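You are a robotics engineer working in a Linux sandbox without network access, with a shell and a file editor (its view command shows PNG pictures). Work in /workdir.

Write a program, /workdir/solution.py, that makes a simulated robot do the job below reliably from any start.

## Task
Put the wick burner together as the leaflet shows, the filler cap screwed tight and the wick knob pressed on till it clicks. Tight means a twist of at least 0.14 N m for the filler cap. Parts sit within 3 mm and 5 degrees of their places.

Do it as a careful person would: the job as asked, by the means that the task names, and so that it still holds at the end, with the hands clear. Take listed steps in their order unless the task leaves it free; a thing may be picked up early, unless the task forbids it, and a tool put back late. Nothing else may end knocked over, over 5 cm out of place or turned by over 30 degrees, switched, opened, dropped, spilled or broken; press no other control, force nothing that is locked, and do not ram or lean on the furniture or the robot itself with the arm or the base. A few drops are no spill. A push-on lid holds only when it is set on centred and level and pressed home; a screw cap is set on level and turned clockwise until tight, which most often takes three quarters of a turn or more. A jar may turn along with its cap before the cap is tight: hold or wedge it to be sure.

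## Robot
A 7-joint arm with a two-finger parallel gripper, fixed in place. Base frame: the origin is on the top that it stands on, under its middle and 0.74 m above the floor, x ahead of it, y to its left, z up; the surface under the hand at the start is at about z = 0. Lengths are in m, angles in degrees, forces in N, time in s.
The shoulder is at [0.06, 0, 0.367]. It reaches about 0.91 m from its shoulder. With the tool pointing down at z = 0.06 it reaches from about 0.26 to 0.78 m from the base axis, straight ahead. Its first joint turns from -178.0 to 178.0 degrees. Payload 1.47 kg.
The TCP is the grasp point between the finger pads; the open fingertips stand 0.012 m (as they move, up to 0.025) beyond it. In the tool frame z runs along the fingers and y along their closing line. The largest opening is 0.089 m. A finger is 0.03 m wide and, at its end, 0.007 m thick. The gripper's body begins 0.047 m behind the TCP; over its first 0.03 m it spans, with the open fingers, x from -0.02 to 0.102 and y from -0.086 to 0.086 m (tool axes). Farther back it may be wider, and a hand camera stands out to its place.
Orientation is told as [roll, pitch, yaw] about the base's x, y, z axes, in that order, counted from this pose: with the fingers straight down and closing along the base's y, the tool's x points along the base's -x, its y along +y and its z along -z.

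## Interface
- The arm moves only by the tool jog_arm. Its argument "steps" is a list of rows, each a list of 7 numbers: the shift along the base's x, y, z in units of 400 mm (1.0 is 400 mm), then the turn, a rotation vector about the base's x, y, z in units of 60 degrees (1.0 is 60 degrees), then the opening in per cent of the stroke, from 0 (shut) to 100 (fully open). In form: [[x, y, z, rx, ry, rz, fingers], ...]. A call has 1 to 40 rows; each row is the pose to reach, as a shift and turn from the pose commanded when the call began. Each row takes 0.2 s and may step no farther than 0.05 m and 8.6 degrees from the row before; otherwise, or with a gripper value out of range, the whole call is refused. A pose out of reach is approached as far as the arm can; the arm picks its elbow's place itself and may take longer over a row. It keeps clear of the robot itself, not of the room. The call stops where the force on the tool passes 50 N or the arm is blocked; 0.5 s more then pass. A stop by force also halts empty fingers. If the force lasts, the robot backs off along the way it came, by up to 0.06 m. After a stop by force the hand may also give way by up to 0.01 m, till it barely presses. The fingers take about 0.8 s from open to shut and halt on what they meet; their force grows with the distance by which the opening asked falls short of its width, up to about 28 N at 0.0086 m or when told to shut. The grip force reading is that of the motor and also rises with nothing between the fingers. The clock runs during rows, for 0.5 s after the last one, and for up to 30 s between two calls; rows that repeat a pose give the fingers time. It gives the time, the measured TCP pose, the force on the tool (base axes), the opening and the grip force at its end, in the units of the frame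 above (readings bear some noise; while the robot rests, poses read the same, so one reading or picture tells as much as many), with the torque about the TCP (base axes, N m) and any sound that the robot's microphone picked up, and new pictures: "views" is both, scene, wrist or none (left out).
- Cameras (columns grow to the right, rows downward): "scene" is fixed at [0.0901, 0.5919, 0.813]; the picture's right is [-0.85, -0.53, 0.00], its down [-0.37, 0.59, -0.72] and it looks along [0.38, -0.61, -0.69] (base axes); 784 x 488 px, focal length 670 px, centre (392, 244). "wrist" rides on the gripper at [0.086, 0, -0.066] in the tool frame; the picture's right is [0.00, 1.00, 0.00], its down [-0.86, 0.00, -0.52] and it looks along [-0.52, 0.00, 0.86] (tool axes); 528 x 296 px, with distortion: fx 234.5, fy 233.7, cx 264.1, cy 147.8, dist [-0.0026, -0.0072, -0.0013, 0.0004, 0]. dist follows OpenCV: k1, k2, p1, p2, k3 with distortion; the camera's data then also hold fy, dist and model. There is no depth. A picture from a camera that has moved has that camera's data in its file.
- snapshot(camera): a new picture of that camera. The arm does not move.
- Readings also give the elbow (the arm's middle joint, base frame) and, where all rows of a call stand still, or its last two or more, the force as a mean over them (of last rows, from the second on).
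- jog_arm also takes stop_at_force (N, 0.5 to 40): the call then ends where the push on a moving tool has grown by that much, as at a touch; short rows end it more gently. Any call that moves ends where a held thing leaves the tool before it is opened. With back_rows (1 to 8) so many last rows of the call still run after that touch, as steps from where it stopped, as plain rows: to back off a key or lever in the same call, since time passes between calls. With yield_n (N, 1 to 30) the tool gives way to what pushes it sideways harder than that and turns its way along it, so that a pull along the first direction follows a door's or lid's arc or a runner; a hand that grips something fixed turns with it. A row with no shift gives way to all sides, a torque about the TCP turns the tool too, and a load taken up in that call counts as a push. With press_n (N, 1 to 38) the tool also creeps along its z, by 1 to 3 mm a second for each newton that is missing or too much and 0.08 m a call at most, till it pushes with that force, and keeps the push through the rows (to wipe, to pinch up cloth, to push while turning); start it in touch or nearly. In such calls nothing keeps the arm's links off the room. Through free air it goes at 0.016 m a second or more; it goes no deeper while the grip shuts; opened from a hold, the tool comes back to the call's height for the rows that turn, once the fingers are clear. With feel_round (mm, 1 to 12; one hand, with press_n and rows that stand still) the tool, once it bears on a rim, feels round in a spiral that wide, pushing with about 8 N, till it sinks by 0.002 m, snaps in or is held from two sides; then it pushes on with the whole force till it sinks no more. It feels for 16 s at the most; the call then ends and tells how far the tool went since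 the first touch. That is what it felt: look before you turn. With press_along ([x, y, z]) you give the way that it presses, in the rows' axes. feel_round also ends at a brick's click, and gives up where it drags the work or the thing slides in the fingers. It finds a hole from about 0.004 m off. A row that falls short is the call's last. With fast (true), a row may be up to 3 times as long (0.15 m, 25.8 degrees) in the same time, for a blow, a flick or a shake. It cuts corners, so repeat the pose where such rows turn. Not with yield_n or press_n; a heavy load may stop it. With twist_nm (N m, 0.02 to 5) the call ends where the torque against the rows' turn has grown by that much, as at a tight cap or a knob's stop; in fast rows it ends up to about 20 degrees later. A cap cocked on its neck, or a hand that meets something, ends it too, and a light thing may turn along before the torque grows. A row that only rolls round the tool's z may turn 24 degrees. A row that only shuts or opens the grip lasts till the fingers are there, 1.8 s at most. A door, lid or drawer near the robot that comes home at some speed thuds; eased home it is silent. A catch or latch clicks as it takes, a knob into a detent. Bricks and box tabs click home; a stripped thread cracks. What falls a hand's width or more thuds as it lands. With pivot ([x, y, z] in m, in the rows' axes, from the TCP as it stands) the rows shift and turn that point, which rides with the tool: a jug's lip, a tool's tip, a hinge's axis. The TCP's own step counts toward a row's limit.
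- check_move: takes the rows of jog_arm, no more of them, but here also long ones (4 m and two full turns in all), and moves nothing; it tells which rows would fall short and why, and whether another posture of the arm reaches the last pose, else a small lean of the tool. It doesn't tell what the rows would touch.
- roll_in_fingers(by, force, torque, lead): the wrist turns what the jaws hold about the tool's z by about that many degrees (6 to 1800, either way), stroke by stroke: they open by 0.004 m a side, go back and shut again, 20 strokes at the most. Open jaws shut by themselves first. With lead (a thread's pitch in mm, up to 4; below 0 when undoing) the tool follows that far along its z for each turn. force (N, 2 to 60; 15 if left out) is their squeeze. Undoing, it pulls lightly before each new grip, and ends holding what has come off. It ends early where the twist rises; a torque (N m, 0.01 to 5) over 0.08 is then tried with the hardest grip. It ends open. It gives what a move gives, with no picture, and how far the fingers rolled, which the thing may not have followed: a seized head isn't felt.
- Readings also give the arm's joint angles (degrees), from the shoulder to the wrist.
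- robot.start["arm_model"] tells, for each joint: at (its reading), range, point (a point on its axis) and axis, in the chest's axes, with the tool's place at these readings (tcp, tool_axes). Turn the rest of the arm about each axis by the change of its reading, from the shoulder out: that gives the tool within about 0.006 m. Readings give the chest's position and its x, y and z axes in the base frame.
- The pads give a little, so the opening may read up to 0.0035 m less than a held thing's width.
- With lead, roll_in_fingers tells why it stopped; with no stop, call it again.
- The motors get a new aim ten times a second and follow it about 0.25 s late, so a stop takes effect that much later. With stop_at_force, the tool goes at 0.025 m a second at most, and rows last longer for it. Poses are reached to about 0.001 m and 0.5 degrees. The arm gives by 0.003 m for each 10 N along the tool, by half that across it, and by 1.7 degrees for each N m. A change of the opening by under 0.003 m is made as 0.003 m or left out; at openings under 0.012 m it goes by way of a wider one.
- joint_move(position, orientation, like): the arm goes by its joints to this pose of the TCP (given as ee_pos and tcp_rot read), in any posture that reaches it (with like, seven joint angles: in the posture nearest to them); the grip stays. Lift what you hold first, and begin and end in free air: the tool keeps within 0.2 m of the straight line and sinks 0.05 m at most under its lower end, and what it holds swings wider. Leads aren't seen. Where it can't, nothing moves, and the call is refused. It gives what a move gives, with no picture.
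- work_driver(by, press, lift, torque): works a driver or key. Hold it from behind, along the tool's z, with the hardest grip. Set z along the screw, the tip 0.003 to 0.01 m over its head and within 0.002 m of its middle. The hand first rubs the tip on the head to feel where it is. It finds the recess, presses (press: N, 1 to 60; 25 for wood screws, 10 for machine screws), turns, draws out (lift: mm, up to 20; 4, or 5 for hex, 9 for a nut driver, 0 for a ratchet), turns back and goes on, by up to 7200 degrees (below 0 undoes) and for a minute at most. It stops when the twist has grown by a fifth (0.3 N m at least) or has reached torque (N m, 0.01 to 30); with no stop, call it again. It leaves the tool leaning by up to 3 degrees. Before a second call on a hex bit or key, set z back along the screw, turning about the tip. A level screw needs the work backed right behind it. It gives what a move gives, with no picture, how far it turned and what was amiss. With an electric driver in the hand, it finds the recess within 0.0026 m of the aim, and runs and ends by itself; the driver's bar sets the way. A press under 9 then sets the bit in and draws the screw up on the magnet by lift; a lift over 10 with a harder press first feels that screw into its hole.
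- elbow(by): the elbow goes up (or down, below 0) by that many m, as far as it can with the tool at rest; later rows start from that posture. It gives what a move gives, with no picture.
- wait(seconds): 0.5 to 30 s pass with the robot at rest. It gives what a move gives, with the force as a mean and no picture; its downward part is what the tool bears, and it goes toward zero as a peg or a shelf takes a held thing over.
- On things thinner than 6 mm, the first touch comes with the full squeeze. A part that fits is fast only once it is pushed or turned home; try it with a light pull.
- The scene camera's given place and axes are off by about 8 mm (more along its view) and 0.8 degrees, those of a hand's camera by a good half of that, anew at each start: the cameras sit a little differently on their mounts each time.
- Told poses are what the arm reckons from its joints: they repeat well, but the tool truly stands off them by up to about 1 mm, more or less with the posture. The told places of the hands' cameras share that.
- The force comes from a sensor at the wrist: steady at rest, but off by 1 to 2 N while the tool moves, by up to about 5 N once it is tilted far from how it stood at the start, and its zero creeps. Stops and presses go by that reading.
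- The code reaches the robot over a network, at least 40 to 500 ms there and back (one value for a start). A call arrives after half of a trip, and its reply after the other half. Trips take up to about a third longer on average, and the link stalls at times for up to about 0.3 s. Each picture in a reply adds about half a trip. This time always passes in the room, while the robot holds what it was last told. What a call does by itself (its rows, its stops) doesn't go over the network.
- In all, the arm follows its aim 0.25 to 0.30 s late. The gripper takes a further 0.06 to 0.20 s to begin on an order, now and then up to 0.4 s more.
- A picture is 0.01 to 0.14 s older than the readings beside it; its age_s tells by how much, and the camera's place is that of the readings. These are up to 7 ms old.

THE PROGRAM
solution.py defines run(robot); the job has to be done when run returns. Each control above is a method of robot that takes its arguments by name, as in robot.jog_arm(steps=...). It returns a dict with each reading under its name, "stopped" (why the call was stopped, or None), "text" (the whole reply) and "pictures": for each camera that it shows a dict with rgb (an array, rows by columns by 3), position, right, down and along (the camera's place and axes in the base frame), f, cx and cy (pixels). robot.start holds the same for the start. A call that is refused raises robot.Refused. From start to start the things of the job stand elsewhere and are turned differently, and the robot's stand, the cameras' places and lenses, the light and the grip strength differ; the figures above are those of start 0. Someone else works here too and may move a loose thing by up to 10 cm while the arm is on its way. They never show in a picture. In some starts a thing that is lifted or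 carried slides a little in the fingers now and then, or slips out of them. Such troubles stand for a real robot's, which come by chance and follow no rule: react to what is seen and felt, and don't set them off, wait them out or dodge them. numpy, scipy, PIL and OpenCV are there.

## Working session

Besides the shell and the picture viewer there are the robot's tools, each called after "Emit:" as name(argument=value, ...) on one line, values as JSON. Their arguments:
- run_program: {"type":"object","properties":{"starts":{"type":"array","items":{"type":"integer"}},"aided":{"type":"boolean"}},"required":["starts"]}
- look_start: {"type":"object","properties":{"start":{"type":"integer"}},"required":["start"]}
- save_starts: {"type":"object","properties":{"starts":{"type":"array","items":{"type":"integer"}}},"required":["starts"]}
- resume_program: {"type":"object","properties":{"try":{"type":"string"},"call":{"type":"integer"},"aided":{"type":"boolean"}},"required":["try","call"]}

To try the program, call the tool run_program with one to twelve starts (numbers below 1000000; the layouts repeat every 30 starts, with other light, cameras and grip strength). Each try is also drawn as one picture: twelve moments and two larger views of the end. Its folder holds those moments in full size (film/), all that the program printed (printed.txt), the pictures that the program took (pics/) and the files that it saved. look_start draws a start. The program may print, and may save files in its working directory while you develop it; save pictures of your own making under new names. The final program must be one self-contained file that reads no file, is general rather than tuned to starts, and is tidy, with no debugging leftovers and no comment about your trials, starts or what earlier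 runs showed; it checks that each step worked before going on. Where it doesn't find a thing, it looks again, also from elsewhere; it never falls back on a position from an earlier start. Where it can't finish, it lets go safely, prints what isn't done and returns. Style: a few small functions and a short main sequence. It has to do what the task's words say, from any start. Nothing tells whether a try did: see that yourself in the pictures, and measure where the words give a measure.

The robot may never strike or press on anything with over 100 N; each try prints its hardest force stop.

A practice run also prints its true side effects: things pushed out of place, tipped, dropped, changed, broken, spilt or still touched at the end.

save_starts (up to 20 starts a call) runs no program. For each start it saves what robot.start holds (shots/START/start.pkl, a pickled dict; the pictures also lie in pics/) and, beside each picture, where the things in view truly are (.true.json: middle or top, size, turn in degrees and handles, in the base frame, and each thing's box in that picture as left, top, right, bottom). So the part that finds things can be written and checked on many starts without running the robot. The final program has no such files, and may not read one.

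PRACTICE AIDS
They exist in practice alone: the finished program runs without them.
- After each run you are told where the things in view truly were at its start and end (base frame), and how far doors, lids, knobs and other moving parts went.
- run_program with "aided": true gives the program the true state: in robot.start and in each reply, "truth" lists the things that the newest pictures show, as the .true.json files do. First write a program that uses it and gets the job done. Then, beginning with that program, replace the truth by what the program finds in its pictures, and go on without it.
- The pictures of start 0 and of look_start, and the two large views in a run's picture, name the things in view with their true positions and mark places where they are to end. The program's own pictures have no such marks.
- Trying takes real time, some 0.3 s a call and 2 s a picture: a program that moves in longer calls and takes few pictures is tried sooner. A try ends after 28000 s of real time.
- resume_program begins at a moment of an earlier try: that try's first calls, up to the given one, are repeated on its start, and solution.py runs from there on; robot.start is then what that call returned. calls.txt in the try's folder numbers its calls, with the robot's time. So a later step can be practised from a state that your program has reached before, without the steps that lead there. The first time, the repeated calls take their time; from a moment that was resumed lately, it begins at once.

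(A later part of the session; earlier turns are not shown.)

```bash
cd /workdir && ls && ls dev && wc -l dev/*.py && cat dev/p4_job.py
```

```text
build.sh
dev
final.sh
pics
runs
shots
solution.py
start0
tmp
base.py
devlog.py
e1.py
e10.py
e11.py
e12.py
e13.py
e14.py
e15.py
e16.py
e16_body.py
e17.py
e18.py
e19.py
e2.py
e3.py
e4.py
e5.py
e6.py
e7.py
e8.py
e9.py
main.py
p0_head.py
p1_shapes.py
p1b_parts.py
p2_vision.py
p3_arm.py
p4_job.py
p5_steps.py
    42 dev/base.py
    42 dev/devlog.py
    17 dev/e1.py
    17 dev/e10.py
    14 dev/e11.py
    14 dev/e12.py
    34 dev/e13.py
    54 dev/e14.py
    18 dev/e15.py
    75 dev/e16.py
    70 dev/e16_body.py
    20 dev/e17.py
    12 dev/e18.py
    42 dev/e19.py
    26 dev/e2.py
    40 dev/e3.py
    27 dev/e4.py
    25 dev/e5.py
    18 dev/e6.py
    15 dev/e7.py
    22 dev/e8.py
    10 dev/e9.py
    14 dev/main.py
    75 dev/p0_head.py
    97 dev/p1_shapes.py
   119 dev/p1b_parts.py
   183 dev/p2_vision.py
   229 dev/p3_arm.py
   350 dev/p4_job.py
   383 dev/p5_steps.py
  2104 total
# ---------------------------------------------------------------- the bench

SEEN = 0.27
HOVER = 0.08
REACH = 0.93
LEANS = (-34, -28, -22, -15, -8, 0, 8, 16, 24, 30, 35, 40)


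def extent(shape):
    return max(apart(s.at, UP) + s.r for s in shape.solids)


class Bench:
    """What is known of the table: the things' shapes and poses, its first and latest pictures and its hue."""

    def __init__(self):
        self.shapes = {"tank": TANK, "leaflet": LEAFLET, "wick holder": HOLDER}
        self.shapes.update((name, part.shape) for name, part in PARTS.items())
        self.parts, self.holes, self.poses, self.upset = dict(PARTS), dict(zip(WICKS, HOLES)), {}, set()
        self.before, self.shots, self.hue, self.sightings, self.covers = [], [], None, [], []

    @property
    def tank(self):
        return self.poses["tank"]

    @property
    def outward(self):
        return bearing(self.tank[:3] - SHOULDER)

    def on_tank(self, seat):
        return upright(placed(seat[:3], self.tank), self.tank[5] + seat[5])

    def solids(self, *but):
        """The solids of all things but some. A loose hollow part counts as filled."""
        return [s if name == "tank" else s._replace(bore=0)
                for name, pose in self.poses.items() if name not in but for s in solids_at(self.shapes[name], pose)]

    def steadied(self, pose):
        """The tank's pose. Once the wide sleeve hides its tubes, its turn is the median of its last sightings there."""
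        self.sightings = [seen for seen in self.sightings[-6:] if apart(seen, pose) < 0.01] + [pose]
        change = np.median([wrap(seen[5] - pose[5]) for seen in self.sightings])
        return pose if "wide sleeve" in self.shapes else upright(pose, pose[5] + change)

    def put(self, name, pose):
        """Notes where a thing is. The wicks that are left in their holes go with the holder."""
        self.poses[name] = self.steadied(pose) if name == "tank" else pose
        if name == "wick holder":
            self.poses.update((wick, upright(placed(hole, pose))) for wick, hole in self.holes.items())
        elif name in self.holes and apart(pose, placed(self.holes[name], self.poses["wick holder"])) > 0.012:
            del self.holes[name]

    def lose(self, name, place):
        """Notes that a part has come down near a place, whichever way up, and which hollow parts may cover it."""
        self.put(name, upright(place[:3] * [1, 1, 0], self.poses[name][5]))
        self.upset.add(name)
        hollow = [other for other in self.poses if other != name and other in PARTS and PARTS[other].wall]
        self.covers = sorted(hollow, key=lambda other: apart(self.poses[other], place))

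    def join(self, name, seat, distinct):
        """Makes a part one with the tank. Its edges, if distinct, help to find the tank from then on."""
        tank, shape = self.shapes["tank"], self.shapes.pop(name)
        self.shapes["tank"] = tank._replace(solids=tank.solids + solids_at(shape, seat),
                                            edges=tank.edges + [moved(edge, seat) for edge in shape.edges if distinct])
        del self.poses[name]
        self.upset.discard(name)
        self.covers = []

    def ring(self, shots, places, radius):
        """The shares of a ring round each place that show as bare table and as something else."""
        bare, shown = np.zeros((2, len(places)))
        for shot in shots:
            pixels = shot.project(places[:, None] + polar(radius, np.arange(0, 360, 20)))
            bare += (shot.shows(pixels) & (np.linalg.norm(shot.hue(pixels) - self.hue, axis=-1) < 0.08)).sum(1)
            shown += shot.shows(pixels).sum(1)
        return np.array([bare, shown - bare]) / (shown + 2)

    def others(self, name, near, span=0.0):
        """The solids round a place that are not a thing's own."""
        own = self.holes if name == "wick holder" else ()
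        return [s for s in self.solids(name, *own) if apart(s.at, near) < span + 0.35]

    def cleared(self, shots, name, near, span=0.0):
        """The pictures with all other things round a place masked."""
        return [shot.without([s._replace(r=s.r + 0.002, bore=0) for s in self.others(name, near, span)])
                for shot in shots]

    def seek(self, name, shots, near, span, swing=180):
        """The match and the pose of a thing with bare table round it. An upset part must be where nothing else was."""
        def merit(places):
            share = (2 * self.ring(shots, places, extent(shape) + 0.015)[0]).clip(0, 1)
            if name == "wick holder" or shape.rough and name in self.upset:
                height = shape.solids[0].z1
                share *= (2 * self.ring(shots, places + 0.5 * height * UP, 0.4 * height)[1]).clip(0, 1)
            if name in self.upset:
                share *= (1.5 - 1.5 * self.ring(self.before, places, 0.5 * extent(shape))[1]).clip(0, 1)
            return share * np.all([apart(places, SHOULDER) < REACH, *(apart(places, s.at) > s.r for s in others)], 0)

        others = self.others(name, near, span)
        shots, near, found = self.cleared(shots, name, near, span), near * [1, 1, 0, 0, 0, 1], []
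        parts = [PARTS[name], *FALLEN.get(name, [])[:1]] if name in self.upset else []
        for shape in [part.shape for part in parts] or [self.shapes[name]]:
            found.append(find(shape, shots, near, span, merit, 180 if parts else swing))
        return max(found, key=first)


# ---------------------------------------------------------------- choosing where the hand goes

def hand_points(gap):
    return np.vstack([box_points(box, 0.006) for box in finger_boxes(gap) + BODY])


def hull_points(shape):
    return np.vstack([s.at + polar(s.r, np.arange(0, 360, 30), z) for s in shape.solids for z in (s.z0, s.z1)])


def clearance(points, solids, least=0.02):
    """The least distance from the points to the solids, taken as reaching down to the table."""
    low, high = points.min(0), points.max(0)
    for s in solids:
        if s.z1 + least > low[2] and apart(s.at, s.at.clip(low, high)) < s.r + least:
            radius = apart(points, s.at)
            gaps = np.array([np.maximum(radius - s.r, s.bore - radius if s.bore else -1), points[:, 2] - s.z1])
            least = min(least, np.linalg.norm(gaps.clip(0), axis=0).min())
    return least


def strain(tcp, axes, hover):
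    """How awkward it is to come down to a hand pose. The arm sways where its shoulder and wrist are both straight."""
    twist, lean = abs(twist_of(tcp, axes)), lean_of(axes)
    if lean < 20 or axes[2, 0] < 0:
        allowed = twist < (155 if lean < 20 else 80)
    else:
        allowed = 135 < twist < 165 or twist < 80 and apart(tcp, SHOULDER) > 0.6
    if not allowed:
        return np.inf
    shoulder, elbow, wrist = np.transpose([posture(tcp + h * way_up(axes), axes)[0] for h in np.linspace(0, hover, 4)])
    if elbow.min() < 29 or elbow.max() > 174:
        return np.inf
    sway, cramp = max(0, 25 - np.hypot(shoulder, wrist).min()), max(0, -35 - shoulder.min())
    return lean * (2 + np.sin(np.radians(twist))) + 0.03 * twist + 2 * (sway + cramp)


def room_for(hand, tcp, axes, solids):
    """How near the hand's points or the forearm come to the solids or the table."""
    points = tcp + hand @ axes.T
    forearm = clearance(posture(tcp, axes)[1], solids, 0.08) - 0.045
    return min(clearance(points, solids), forearm, 4 * points[:, 2].min())


def burden(hand, laden, tcp, axes, solids, hover):
    """How awkward and how tight it is to come down to a hand pose, with the hand's points alone and with its load's."""
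    cost = strain(tcp, axes, hover)
    room = room_for(hand, tcp, axes, solids) if cost < np.inf else 0
    for share in (1, 0.65, 0.4, 0.2):
        if room > 0.001 and lean_of(axes) > 20:
            room = clearance(tcp + share * hover * way_up(axes) + laden @ axes.T, solids, room)
    return cost + 0.08 / (room + 0.001) if room > 0.001 else np.inf


def approach(arm, options, gap, solids, hover=0.0):
    """Takes the hand to above the best pose in reach: easy, roomy, untried, with no drawback. Returns its number."""
    if abs(arm.reply["joint angles"][2]) > 45:
        arm.home(outward_of(arm.tcp, arm.axes))
    hand, ranked = hand_points(gap), []
    laden = np.vstack([hand, placed(hull_points(arm.part.shape), arm.hold)]) if arm.part else hand
    for number, (tcp, axes, *drawback) in enumerate(options):
        tries = sum(np.linalg.norm(tcp - at) < 0.08 and axes[:, 0] @ way > 0.7 for at, way in arm.tried)
        cost = burden(hand, laden, tcp, axes, solids, hover) + sum(drawback) + 10 * tries
        if cost < np.inf:
            ranked.append((cost, number))
    for cost, number in sorted(ranked)[:150]:
        tcp, axes, *_ = options[number]
        above = tcp + hover * way_up(axes)
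        if any(room_for(laden, *pose, solids) < 0.002 for pose in arm.descent(above, axes)[:-1]):
            note("   descent refused") #DBG
            continue
        if arm.reaches(arm.route(above, axes) + [(tcp - 0.007 * way_up(axes), axes)]) and arm.travel(above, axes):
            arm.tried.append((tcp, axes[:, 0]))
            note("chose #%d of %d twist %.0f lean %.0f room %.1f posture %s" % (sorted(ranked).index((cost, number)), len(ranked), twist_of(tcp, axes), np.degrees(np.arcsin(axes[2, 0])), 1e3 * room_for(hand, tcp, axes, solids), np.round(posture(tcp, axes)[0])), np.round(arm.reply["joint angles"])) #DBG
            return number
    raise Blocked("the hand cannot get there")


def grips(part, pose):
    """The hand poses that would grip a part, with their drawbacks.

    A grip should be central and, on a part that is to be tipped, leaning well to the side that is to rise.
    """
    for way in part.ways:
        for heading in pose[5] + way + np.array([90, -90] if part.wall else [90]):
            for lean in (-34, 35) if part.wall and part.ends else LEANS:
                axes, slope = attitude(heading, lean), np.sin(np.radians(lean))
                leverage = abs(lean) if len(part.ends) > 1 else -lean * np.cos(np.radians(way))
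                drawback = 8 * max(0, 34 - leverage) + 2 * max(0, lean) if part.ends else 0
                for off in np.unique([-part.play, 0, part.play]):
                    middle = polar(part.wall, pose[5] + way, part.tip + 0.015 * abs(slope))
                    middle += polar(part.ahead * slope + off, heading)
                    yield pose[:3] + middle - fingertip(part.width) * axes[:, 2], axes, drawback + 200 * bool(off)


# ---------------------------------------------------------------- finding the things

def find_tank(arm, rough):
    """Looks for the tank with the hand camera, first at its rough place and then round about."""
    for swing in (0, 30, -30, 60, -60, 90, -90):
        heading = bearing(rough - SHOULDER) + swing
        near = PLINTH.at + polar(np.clip(apart(rough, SHOULDER), 0.35, 0.6), heading)
        shot = arm.view(*facing(near, heading, 10, 0.42))
        _, drum = find(DRUM, [shot], upright(near), 0.25)
        _, tank = find(TANK, [shot], drum, 0.01)
        if match(TANK, refine(TANK, tank, [shot], LOOSE), [shot])[0] > 0.45:
            return tank
    raise Trouble("the tank is not to be seen")


def calibrate(arm, tank):
    """Finds how the hand camera sits on its mount from views round the tank. Returns the tank's pose."""
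    marks = np.vstack([TUBES + 0.08 * UP, POSTS + 0.06 * UP, POSTS + 0.15 * UP])
    outward, views = bearing(tank[:3] - SHOULDER), []

    def misfit(x):
        points = placed(marks, upright([x[0], x[1], 0], x[2]))
        return np.concatenate([(shot.project(points, x[3:]) - pixels).ravel() for shot, pixels in views]
                              + [x[3:6] / 0.003, x[6:] / 0.2])

    for heading, lean in 3 * [(0, 0), (40, 30), (110, 5), (-35, 35), (-100, -5)]:
        arm.robot.tag = "calibrate" #DBG
        shot = arm.view(*facing(tank[:3] + 0.075 * UP, outward + heading, lean, 0.26))
        _, drum = find(DRUM, [shot], tank, 0.12)
        _, seen = find(TANK, [shot], upright(drum, tank[5]), 0.01, swing=30)
        fit = refine(TANK, seen, [shot], LOOSE, (6, 4, 2.5, 1.5, 1.5))
        note("view %.2f" % match(TANK, fit, [shot])[0], fit) #DBG
        if apart(seen, tank) > 0.012:
            tank, views = seen, []
        if match(TANK, fit, [shot])[0] > 0.5:
            views.append((shot, shot.project(placed(marks, fit))))
            x = least_squares(misfit, np.r_[tank[[0, 1, 5]], arm.mount]).x
            tank, arm.mount[:] = upright([x[0], x[1], 0], x[2]), x[3:]
        if len(views) == 5:
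            note("calibrated", x, np.abs(misfit(x)[:-6]).max()) #DBG
            turned = [upright(tank, tank[5] + yaw) for yaw in (0, 120, 240)]
            return max(turned, key=lambda pose: match(TANK, pose, [shot for shot, _ in views])[0])
    raise Trouble("the tank is not to be made out")


def scan(arm, bench, swing=0):
    """Takes pictures of the whole table."""
    arm.robot.tag = "scan" #DBG
    bench.shots = []
    for out, heading, lean in ((-0.24, -75, 8), (-0.24, 75, 8), (0, 0, 20), (0.25, 0, 32), (0.2, -50, 20)):
        point = bench.tank[:3] + polar(out, bench.outward)
        bench.shots.append(arm.view(*facing(point, bench.outward + heading + swing, lean, 0.45)))


def look_at(arm, bench, name, headings=range(0, 360, 30), leans=(-15, 0, 15, 30), distance=None):
    """A picture of a thing with nothing in the way, not even what the hand holds."""
    point, solids = bench.poses[name][:3], bench.solids(name)
    aside = np.copysign(0.13, arm.hold[1]) if arm.part else 0
    views = [facing(point + polar(aside, heading - 90), heading, lean, distance or arm.high + 0.1)
             for heading in bench.outward + np.array(headings) for lean in ((0,) if arm.part else leans)]
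    clear = [(tcp, axes) for tcp, axes in views
             if not hidden(point[None] + 0.025 * UP, tcp + axes @ LENS, solids + [PLINTH], 0.02)[0]] or views
    arm.robot.tag = name + " above" #DBG
    approach(arm, clear, arm.opening, solids)
    return arm.shot()


def examine(arm, bench, name, shots):
    """Adds views from all round to tell whether a part stands on its foot, lies on its side or stands on its head."""
    near, size, fits = bench.poses[name], extent(FALLEN[name][0].shape), []
    for side in range(-120, 121, 60):
        with suppress(Blocked):
            shots.append(look_at(arm, bench, name, (side - 20, side, side + 20), (-19,), 0.12 + 2.5 * size))
    shots[:] = bench.cleared(shots, name, near)
    for part in (PARTS[name], *FALLEN[name]):
        _, pose = find(part.shape, shots, near, size)
        for way in (pose, upright(pose, pose[5] + 180)):
            hole = match(part.hole, way, shots, slack=0.0005)[0] - SEEN if part.hole else 0
            fits.append((match(part.shape, way, shots)[0] + max(hole, -0.01), way, part))
    score, pose, part = max(fits, key=first)
    note("examined", len(shots), [round(float(f[0]), 2) for f in fits]) #DBG
    report(arm, name, pose, "examined " + ("lying" if part.shape.period > 1 else "inverted" if part.brink else "standing")) #DBG
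    bench.parts[name], bench.shapes[name], bench.poses[name] = part, part.shape, pose
    return score > SEEN


def locate(arm, bench, name):
    """Finds a thing where it was last seen or, failing that, anywhere on the table. Returns pictures of it."""
    swing = 45 if name in bench.poses else 180
    for attempt in range(4):
        if attempt > 1:
            scan(arm, bench, 25 * (-1) ** attempt)
        if attempt > 1 or name not in bench.poses:
            score, bench.poses[name] = bench.seek(name, bench.shots, bench.tank, 0.6, swing)
            report(arm, name, bench.poses[name], "scan %.2f" % score) #DBG
        shots, upset = [look_at(arm, bench, name)], name in bench.upset
        score, pose = bench.seek(name, shots, bench.poses[name], 0.006, 20)
        if score < 1.5 * SEEN or swing > 45 or upset:
            better, elsewhere = bench.seek(name, shots, bench.poses[name], 0.3 if upset else 0.13, swing)
            if better > score + 0.03:
                score, pose = better, elsewhere
        report(arm, name, pose, "above %.2f" % score) #DBG
        if score > (1.4 if upset and attempt < 2 else 1) * SEEN:
            bench.put(name, pose)
            if not upset or name not in FALLEN or examine(arm, bench, name, shots):
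                bench.upset.discard(name)
                return shots
        elif name in PARTS and swing == 45:
            bench.upset.add(name)
    if swing > 45:
        del bench.poses[name]
    raise Unseen(f"the {name} is not to be seen")


def check_others(bench, shot, name):
    """Follows any other thing that the picture shows to have left its place."""
    for other, pose in list(bench.poses.items()):
        middle = pose[None, :3] + 0.005 * UP
        if other in (name, "leaflet", *WICKS, *bench.upset) or not shot.shows(shot.project(middle[None])).all() \
                or hidden(middle, shot.camera()[0], bench.solids(other) + [PLINTH], 0.015)[0]:
            continue
        if match(bench.shapes[other], pose, [shot], slack=0.002)[0] < SEEN / 2:
            score, found = bench.seek(other, [shot], pose, 0.11, 45)
            note("check", other, "%.2f" % score, found - pose) #DBG
            if score > 1.3 * SEEN:
                bench.put(other, found)


def survey(arm, bench):
    """Finds the tank, the leaflet and all the parts."""
    _, rough = find(DRUM, [Shot(arm.robot.start["pictures"]["scene"])], upright(polar(0.35, 0)), 0.72)
    arm.home(np.clip(bearing(rough[:3] - SHOULDER), -90, 90))
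    bench.put("tank", calibrate(arm, find_tank(arm, rough[:3])))
    report(arm, "tank", bench.tank, "calibrated") #DBG
    LOG.append(("mount", arm.mount.copy())) #DBG
    scan(arm, bench)
    rings = [shot.project(bench.tank[:3] + polar(0.16, np.arange(0, 360, 3))[None]) for shot in bench.shots]
    bench.hue = np.median(np.vstack([shot.hue(ring)[shot.shows(ring)] for shot, ring in zip(bench.shots, rings)]), 0)
    score, leaflet = find(SHEET, [shot.without(bench.solids()) for shot in bench.shots], bench.tank, 0.5)
    report(arm, "leaflet", leaflet, "%.2f" % score) #DBG
    if score > SEEN / 2:
        bench.put("leaflet", leaflet)
    for name in ("wind shield", "filler cap", "pan support", "flame spreader", "wick holder", "wide sleeve",
                 "narrow sleeve", "wick knob"):
        arm.tried.clear()
        with suppress(Trouble):
            locate(arm, bench, name)
    bench.before = [shot.without(bench.solids()) for shot in bench.shots]
```

```bash
cd /workdir && cat dev/p5_steps.py dev/main.py
```

```text
# ---------------------------------------------------------------- the steps

def draw_near(arm, bench, name):
    """Hooks the shut fingertips into a ring that lies too far off and draws it towards the robot."""
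    def hooking(shift, lean):
        axes = attitude(gap + 180, lean)
        return pose[:3] + shift + polar(0.045, gap, 0.004 + 0.015 * abs(axes[2, 0])) - fingertip(0) * axes[:, 2], axes

    pose, solids = bench.poses[name], bench.solids(name)
    pulls = polar(apart(pose, SHOULDER) - 0.67, bearing(SHOULDER - pose[:3]) + np.array([0, 15, -15, 30, -30]))
    pull = max(pulls, key=lambda pull: clearance(np.linspace(pose[:3], pose[:3] + pull, 5), solids, 0.11))
    gap = bearing(pull) + wrap(pose[5] + 30 - bearing(pull), 60)
    arm.opening = 0
    tcp, axes = hooking(0, LEANS[approach(arm, [hooking(0, lean) for lean in LEANS], 0, solids, 0.04)])
    if arm.move(tcp, axes, pace=0.004, stop_at_force=4):
        arm.touch(*hooking(pull, 0), force=10)
    note("drawn", arm.tcp - tcp, arm.reply["force"]) #DBG
    bench.put(name, pose + upright((arm.tcp - tcp) * [1, 1, 0]))
    arm.move(arm.tcp - 0.008 * pull / np.linalg.norm(pull))
    arm.move(arm.tcp + 0.04 * UP, pace=0.008)


def reach_for(arm, part, pose, solids):
    """Takes the open hand to above a part. Returns the part as it is to be gripped, the hold and its drawback."""
    options, arm.opening = list(grips(part, pose)), part.width + 0.01
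    try:
        tcp, axes, drawback = options[approach(arm, options, arm.opening, solids, HOVER)]
    except Blocked:
        if not part.awry:
            raise
        return reach_for(arm, part.awry, pose, solids)
    return part, in_hand(tcp, axes, pose), drawback


def grasp(arm, part, pose, hold):
    """Comes down round a part, shuts the fingers on it and lifts it."""
    tcp, axes = hand_for(hold, pose)
    arm.move(tcp + 0.035 * way_up(axes), axes)
    arm.touch(tcp, axes)
    if apart(arm.tcp, tcp) > 0.007 or arm.tcp[2] > tcp[2] + 0.004:
        raise Trouble("the fingers do not get round it")
    arm.hold = in_hand(arm.tcp, arm.axes, pose)
    arm.hold[1] = hold[1]
    arm.set_opening(0)
    note("gap", arm.reply["finger_gap"], arm.reply["force"]) #DBG
    if not -part.give < arm.reply["finger_gap"] - part.width < 0.004:
        raise Trouble("the grip missed")
    arm.part = part._replace(width=arm.reply["finger_gap"])
    arm.move(tcp + 0.03 * way_up(axes), axes, pace=0.008)
    arm.move(tcp + HOVER * way_up(axes), axes, rest=1)
    check_hold(arm, "lifted") #DBG


def pick(arm, bench, name):
    """Finds a part and picks it up. Tells whether the grip will do for fitting it."""
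    thing = "wick holder" if name in bench.holes else name
    shots = locate(arm, bench, thing)
    check_others(bench, shots[0], thing)
    if bench.parts[name].brink:
        scan(arm, bench)
    if name == "pan support" and apart(bench.poses[name], SHOULDER) > 0.73:
        draw_near(arm, bench, name)
        locate(arm, bench, name)
    part, hold, drawback = reach_for(arm, bench.parts[name], bench.poses[name], bench.solids(name, thing))
    arm.robot.tag = name + " look" #DBG
    score, pose = spot(part.shape, shots * bool(part.brink) + [arm.shot()], bench.poses[name], 0.008, 8)
    report(arm, name, pose, "look %.2f drawback %.0f width %.0f" % (score, drawback, 1e3 * part.width)) #DBG
    if score > SEEN:
        bench.put(name, pose)
        bench.upset.discard(name)
    elif not part.brink:
        if name in bench.upset:
            del bench.holes[name]
        raise Trouble("it is not where it was")
    grasp(arm, part, bench.poses[name], hold)
    return not part.brink and (name in WICKS or lean_of(arm.axes) < 17 and not drawback)


def neighbour(bench, name):
    """The loose part that leaves the hand the least room at a part."""
    hand, options = hand_points(PARTS[name].width + 0.01), grips(bench.parts[name], bench.poses[name])
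    ranked = sorted(((strain(tcp, axes, HOVER) + drawback, tcp, axes) for tcp, axes, drawback in options), key=first)
    easy = [grip for cost, *grip in ranked[:50] if cost < np.inf]
    overlaps = {other: sum(room_for(hand, *grip, solids_at(bench.shapes[other], pose)) < 0.003 for grip in easy)
                for other, pose in bench.poses.items() if other in PARTS and other not in (name, *WICKS)}
    if not any(overlaps.values()):
        raise Trouble("it is out of reach")
    return max(overlaps, key=overlaps.get)


def carry(arm, bench, places, rise):
    """Carries the held part to above the best of some poses, each with its drawback. Returns its number."""
    options = [(*hand_for(arm.hold, pose + upright(0.002 * UP)), drawback) for pose, drawback in places]
    return approach(arm, options, arm.part.width + 0.006, bench.solids(arm.part.name), rise + HOVER)


def lower(arm, pose, rise):
    """Lowers the held part towards a pose until it bears. Returns how far above the pose it is then."""
    tcp, axes = hand_for(arm.hold, pose)
    arm.move(tcp + (rise + 0.003) * way_up(axes), axes, pace=0.004, rest=1, stop_at_force=4)
    arm.touch(tcp - 0.008 * UP, axes, pace=0.001)
    note("foot above seat %.1f" % (1e3 * (arm.carried[2] - pose[2])), arm.reply["force"]) #DBG
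    return arm.carried[2] - pose[2]


def sight_hold(arm, shot):
    """Takes from a picture how a part whose seat is shallow has slid or swung in the fingers."""
    part = arm.part
    if part.ledge - part.seat[2] < 0.015:
        poses = [arm.carried - upright(slide * UP) for slide in np.arange(0, 0.016, 0.0005)]
        if part.name == "pan support":
            poses.append(refine(part.shape, arm.carried, [shot], LOOSE, (12, 8, 6, 4, 2.5, 1.5, 1.5)))
        scores = [max(match(part.shape, pose, [shot])[0], 0.7 * SEEN) for pose in poses]
        arm.hold = in_hand(arm.tcp, arm.axes, poses[np.argmax(scores)])
        report(arm, arm.part.name, arm.carried, "hover by sight %.2f" % max(scores)) #DBG


def settle(arm, pose, rise):
    """Lowers the held part onto its seat, dabbing round about while it only meets the ledge that is rise above it.

    The seat and the ledge seem higher if the part has slid down in the fingers.
    """
    ledge, middle = rise, np.zeros(3)
    shifts = (middle, *polar(0.0016, range(0, 360, 60)), middle, *polar(0.003, range(0, 360, 45)), middle)
    for dab, shift in enumerate(shifts):
        height = lower(arm, pose + upright(shift), ledge)
        if dab == 0 and arm.part.wall and height > 0.4 * rise:
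            sight_hold(arm, arm.shot(whole=True))
            height = arm.carried[2] - pose[2]
        if -0.005 < height < ledge - 0.6 * rise:
            return
        if not 0 < height < rise + 0.009:
            break
        ledge = max(ledge, height)
        arm.move(arm.tcp + (ledge + 0.003 - height) * UP, pace=0.008)
    raise Trouble("it does not meet its seat")


def release(arm):
    """Lets go. A level hand swings back and down, so that what topples onto the fingers slides off them."""
    arm.set_opening(arm.reply["finger_gap"] + 0.006)
    if lean_of(arm.axes) > 70:
        heading = heading_of(arm.axes)
        arm.touch(arm.tcp - polar(0.11, heading), attitude(heading, 35), force=10)
    arm.move(arm.tcp + 0.03 * way_up(arm.axes), pace=0.008)


def free_places(bench, name, shun):
    """Bare, roomy places for a part on the table, in easy reach and away from a place."""
    radius, solids = extent(bench.shapes[name]), bench.solids(name)
    grid = polar(*np.meshgrid(np.arange(0.3, 0.73, 0.03), bench.outward + np.arange(-80, 80, 2))).reshape(-1, 3)
    places, shots = SHOULDER * [1, 1, 0] + grid, [shot.without(solids) for shot in bench.shots]
    bare = np.minimum(*(bench.ring(shots, places, ring)[0] for ring in (radius / 2, radius + 0.025)))
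    places = places[(bare > 0.75) & (apart(places, shun) > radius + 0.18)]
    rooms = np.array([clearance(place[None], solids, radius + 0.05) - radius for place in places])
    rooms[bench.ring(shots, places, radius + 0.07)[0] < 0.8] *= 0.6
    places = places[rooms > min(0.045, 0.7 * rooms.max(initial=0.02))]
    return places[::len(places) // 60 + 1]


def tippings(arm, places):
    """Poses and drawbacks for a fallen part that is tipped past its balance."""
    part, line = arm.part, turn(arm.hold[3:])[1]
    middle = hull_points(part.shape).mean(0)
    for tilt in np.copysign(1, line[0]) * np.outer(part.ends, part.tilts).ravel():
        cosine, sine, _ = polar(1, abs(tilt))
        height = part.brink * sine + max(0, -cosine) * middle[2]
        for place in places:
            axes = turn(place[3:]) @ turn(tilt * line)
            yield np.r_[(place[:3] - axes @ middle)[:2], height, angles(axes)], 5 * (part.tilts[0] - abs(tilt))


def relayings(part, places, solids):
    """Poses and drawbacks for a fallen part that is left as it lies, by how well it can then be gripped."""
    hand = hand_points(part.width + 0.01)
    for place in places:
        tcp, axes, _ = next(grips(part._replace(play=0), place))
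        yield place, 500 + min(3 * burden(hand, hand, tcp, axes, solids, HOVER), 1000)


def set_aside(arm, bench, shun):
    """Stands the held part on the table away from a place, or else where it came from. A fallen part is turned up."""
    name, down = arm.part.name, arm.part.brink
    spots = free_places(bench, name, SHOULDER if down else shun)
    places = [upright(at, yaw) for at in spots for yaw in range(0, 360, 20)]
    if down:
        options = [*tippings(arm, places), *relayings(bench.parts[name], places, bench.solids(name))]
    else:
        options = [(place, 0) for place in places]
    options.append((bench.poses[name], 2000))
    pose, _ = options[carry(arm, bench, options, 0)]
    note("aside at", pose) #DBG
    check_hold(arm, "aside") #DBG
    if not -0.012 < lower(arm, pose, 0.012) < 0.015:
        raise Trouble("it does not stand on the table")
    (bench.lose if down else bench.put)(name, pose)
    release(arm)


def fetch(arm, bench, name):
    """Gets a part freshly into a nearly upright hand, moving what is in the way or may be covering it."""
    for _ in range(8):
        if arm.part:
            set_aside(arm, bench, bench.poses[name])
        arm.home(bench.outward)
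        try:
            if pick(arm, bench, name):
                return
        except Blocked:
            pick(arm, bench, neighbour(bench, name))
        except Unseen:
            if not bench.covers:
                raise
            pick(arm, bench, bench.covers.pop(0))
            bench.put(name, bench.poses[arm.part.name])
    raise Trouble("there is no good grip")


def sight_tank(arm, bench, shot):
    """Takes the tank's exact pose from a picture."""
    score, tank = spot(bench.shapes["tank"], [shot], bench.tank, 0.004, 12)
    report(arm, "tank", tank, "sighted %.2f" % score) #DBG
    if score < 0.7 * SEEN:
        raise Trouble("the tank is not where it was")
    bench.put("tank", tank)


def aim(arm, bench):
    """Looks at the held part and the tank from over a seat."""
    arm.robot.tag = arm.part.name + " hover" #DBG
    shot = arm.shot(whole=True)
    report(arm, arm.part.name, arm.carried, "hover by grip", hold=arm.hold.copy()) #DBG
    sight_hold(arm, shot)
    sight_tank(arm, bench, shot.without(arm.part.shape.solids, arm.carried))


def place(arm, bench, name):
    """Fetches a part, sets it on its seat and lets go. If it slips out at the seat, the next steps judge it."""
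    fetch(arm, bench, name)
    part, rise = arm.part, arm.part.ledge - arm.part.seat[2]
    locate(arm, bench, "tank")
    seats = [upright(part.seat, yaw) for yaw in part.ways]
    seat = seats[carry(arm, bench, [(bench.on_tank(seat), 0) for seat in seats], rise + 0.01)]
    aim(arm, bench)
    pose = bench.on_tank(seat)
    tcp, axes = hand_for(arm.hold, pose)
    arm.move(tcp + max(rise + 0.02, 0.115 - seat[2]) * UP, axes, pace=0.015, rest=1)
    check_hold(arm, "close") #DBG
    with suppress(Lost):
        settle(arm, pose, rise)
    bench.put(name, pose)
    release(arm)
    arm.move(arm.tcp + 0.06 * UP, rest=1)
    arm.robot.tag = name + " placed" #DBG


def stroke(arm, end):
    """Turns the gripped cap clockwise to a heading. Tells whether it is tight."""
    rest = arm.reply["ft_torque"][2]
    if arm.move(arm.tcp, attitude(end), twist_nm=0.15, press_n=4):
        return False
    for _ in range(min(int(wrap(heading_of(arm.axes) - end - 90) + 90) // 2, 12)):
        arm.jog([(arm.tcp, turn(-2 * UP) @ arm.axes)] * 3)
        note("twist %.0f %.3f" % (heading_of(arm.axes), arm.reply["ft_torque"][2] - rest)) #DBG
        if arm.reply["ft_torque"][2] - rest > 0.2:
            return True
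    return False


def screw_tight(arm, bench, name):
    """Turns the cap in strokes through the widest sector that the posts leave the hand."""
    sight_tank(arm, bench, arm.shot().without(CAP.solids, bench.poses[name]))
    tcp = placed(NECK, bench.tank) + (0.063 + fingertip(0.03)) * UP
    hand, solids = hand_points(0.037), bench.solids(name)
    free = [heading for heading in bench.outward + np.arange(-150, 151, 5)
            if clearance(tcp + hand @ attitude(heading).T, solids) > 0.005]
    end, *_, start = max(np.split(free, np.flatnonzero(np.diff(free) > 6) + 1), key=len)
    note("sector", start - bench.outward, end - bench.outward) #DBG
    arm.opening = 0.037
    arm.travel(tcp + 0.02 * UP, attitude(start))
    if not arm.touch(tcp, attitude(start)):
        raise Trouble("the fingers do not get round it")
    for turned in np.arange(0, 2000, start - end):
        arm.set_opening(0)
        if abs(arm.reply["finger_gap"] - 0.03) > 0.004:
            raise Lost(name, tcp)
        tight = stroke(arm, end)
        arm.set_opening(0.037)
        if tight:
            note("tight after", turned) #DBG
            bench.parts[name] = PARTS[name]._replace(seat=PARTS[name].seat - THREAD * UP)
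            return arm.follow([(tcp + rise * UP, arm.axes) for rise in (0.01, 0.02, 0.09)], rest=1)
        arm.move(tcp, attitude(start), rest=1)
    raise Trouble("it does not get tight")


def press_home(arm, bench, name):
    """Presses on the knob with the shut fingertips, ever harder, until it clicks."""
    sight_tank(arm, bench, arm.shot())
    top = placed(SPINDLE, bench.tank) + (0.08 + fingertip(0)) * UP
    arm.set_opening(0)
    approach(arm, [(top, attitude(heading)) for heading in range(0, 360, 10)], 0, bench.solids(name), 0.03)
    axes = attitude(heading_of(arm.axes))
    arm.move(top + 0.012 * UP, axes, pace=0.015, rest=1)
    rest = arm.reply["force"][2]
    arm.touch(top - 0.005 * UP, axes, pace=0.001)
    note("knob top %.1f" % (1e3 * (arm.tcp[2] - top[2]))) #DBG
    if arm.tcp[2] < top[2] - 0.0045:
        raise Lost(name, top)
    for _ in range(20):
        if "snap" in arm.reply["text"] or arm.reply["force"][2] - rest > 47:
            break
        arm.jog([(arm.tcp - 0.0012 * UP, arm.axes)] * 2)
    clicked = "snap" in arm.reply["text"]
    note("pressed", clicked, arm.reply["force"], 1e3 * (arm.tcp[2] - top[2])) #DBG
    arm.follow([(top + rise * UP, axes) for rise in (0.005, 0.01, 0.08)], rest=1)
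    if not clicked:
        raise Trouble("it does not click")


def inspect(arm, bench, name):
    """Checks that a part shows on its seat, if need be from higher up, and makes it one with the tank."""
    arm.robot.tag = name + " done" #DBG
    shape, seat = bench.shapes[name], upright(bench.parts[name].seat)
    for look in (arm.shot, lambda: locate(arm, bench, "tank")[0]):
        shot = look()
        sight_tank(arm, bench, shot.without(shape.solids, bench.on_tank(seat)))
        score, seen = spot(FITTED.get(name, shape), [shot], bench.on_tank(seat), 0.004)
        report(arm, name, seen, "done %.2f off %.1f" % (score, 1e3 * apart(seen, bench.on_tank(seat)))) #DBG
        if score > 2 * SEEN and name not in FITTED:
            return bench.join(name, upright((seen - bench.tank)[:3] @ turn(bench.tank[3:])), True)
        if score > 0.7 * SEEN:
            return bench.join(name, seat, False)
    raise Lost(name, seen)


def back_off(arm):
    """Lets go of anything but a carried part and draws the hand back."""
    if not arm.part:
        arm.set_opening(arm.opening or min(arm.reply["finger_gap"] + 0.007, STROKE))
    if arm.tcp[2] < HIGH - 0.06:
        arm.move(arm.tcp + 0.06 * way_up(arm.axes), pace=0.008)


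def fit(arm, bench, name):
    """Takes a part through its steps, backing off and trying again after any trouble."""
    steps, done = [place, *{"filler cap": [screw_tight], "wick knob": [press_home]}.get(name, []), inspect], 0
    arm.tried.clear()
    for attempt in range(8):
        try:
            if attempt:
                back_off(arm)
            for other in {"tank"} if done else bench.upset - {name}:
                locate(arm, bench, other)
            for step in steps[done:]:
                step(arm, bench, name)
                done += 1
            return
        except (Trouble, arm.robot.Refused) as trouble:
            print(f"{name}: {trouble}")
            note("TROUBLE", name, trouble) #DBG
            arm.robot.tag = name + " trouble"; arm.shot(); report(arm, name, bench.poses.get(name, np.zeros(6)), "trouble") #DBG
            if isinstance(trouble, Lost):
                bench.lose(trouble.name, trouble.place)
                done = 0
            elif not done and (attempt > 1 or bench.parts[name].brink):
                bench.upset.add(name)
    raise Trouble(f"the {name} could not be fitted")


def withdraw(arm, bench):
    """Puts down anything that the hand still holds and takes the hand clear."""
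    with suppress(Trouble, arm.robot.Refused):
        back_off(arm)
        if arm.part:
            set_aside(arm, bench, SHOULDER)
    with suppress(Trouble, arm.robot.Refused):
        if arm.part:
            arm.touch(arm.tcp - arm.tcp[2] * UP, arm.axes)
            release(arm)
        arm.home(outward_of(arm.tcp, arm.axes))


def run(robot):
    robot = Spy(robot) #DBG
    arm, bench, left = Arm(robot), Bench(), list(PARTS)
    try:
        survey(arm, bench)
        while left:
            note("=====", left[0]) #DBG
            fit(arm, bench, left[0])
            left.pop(0)
    except (Trouble, robot.Refused) as trouble:
        print(f"Not done: {', '.join(left)} ({trouble})")
    except Exception: dump(); raise #DBG
    withdraw(arm, bench)
    dump() #DBG
```

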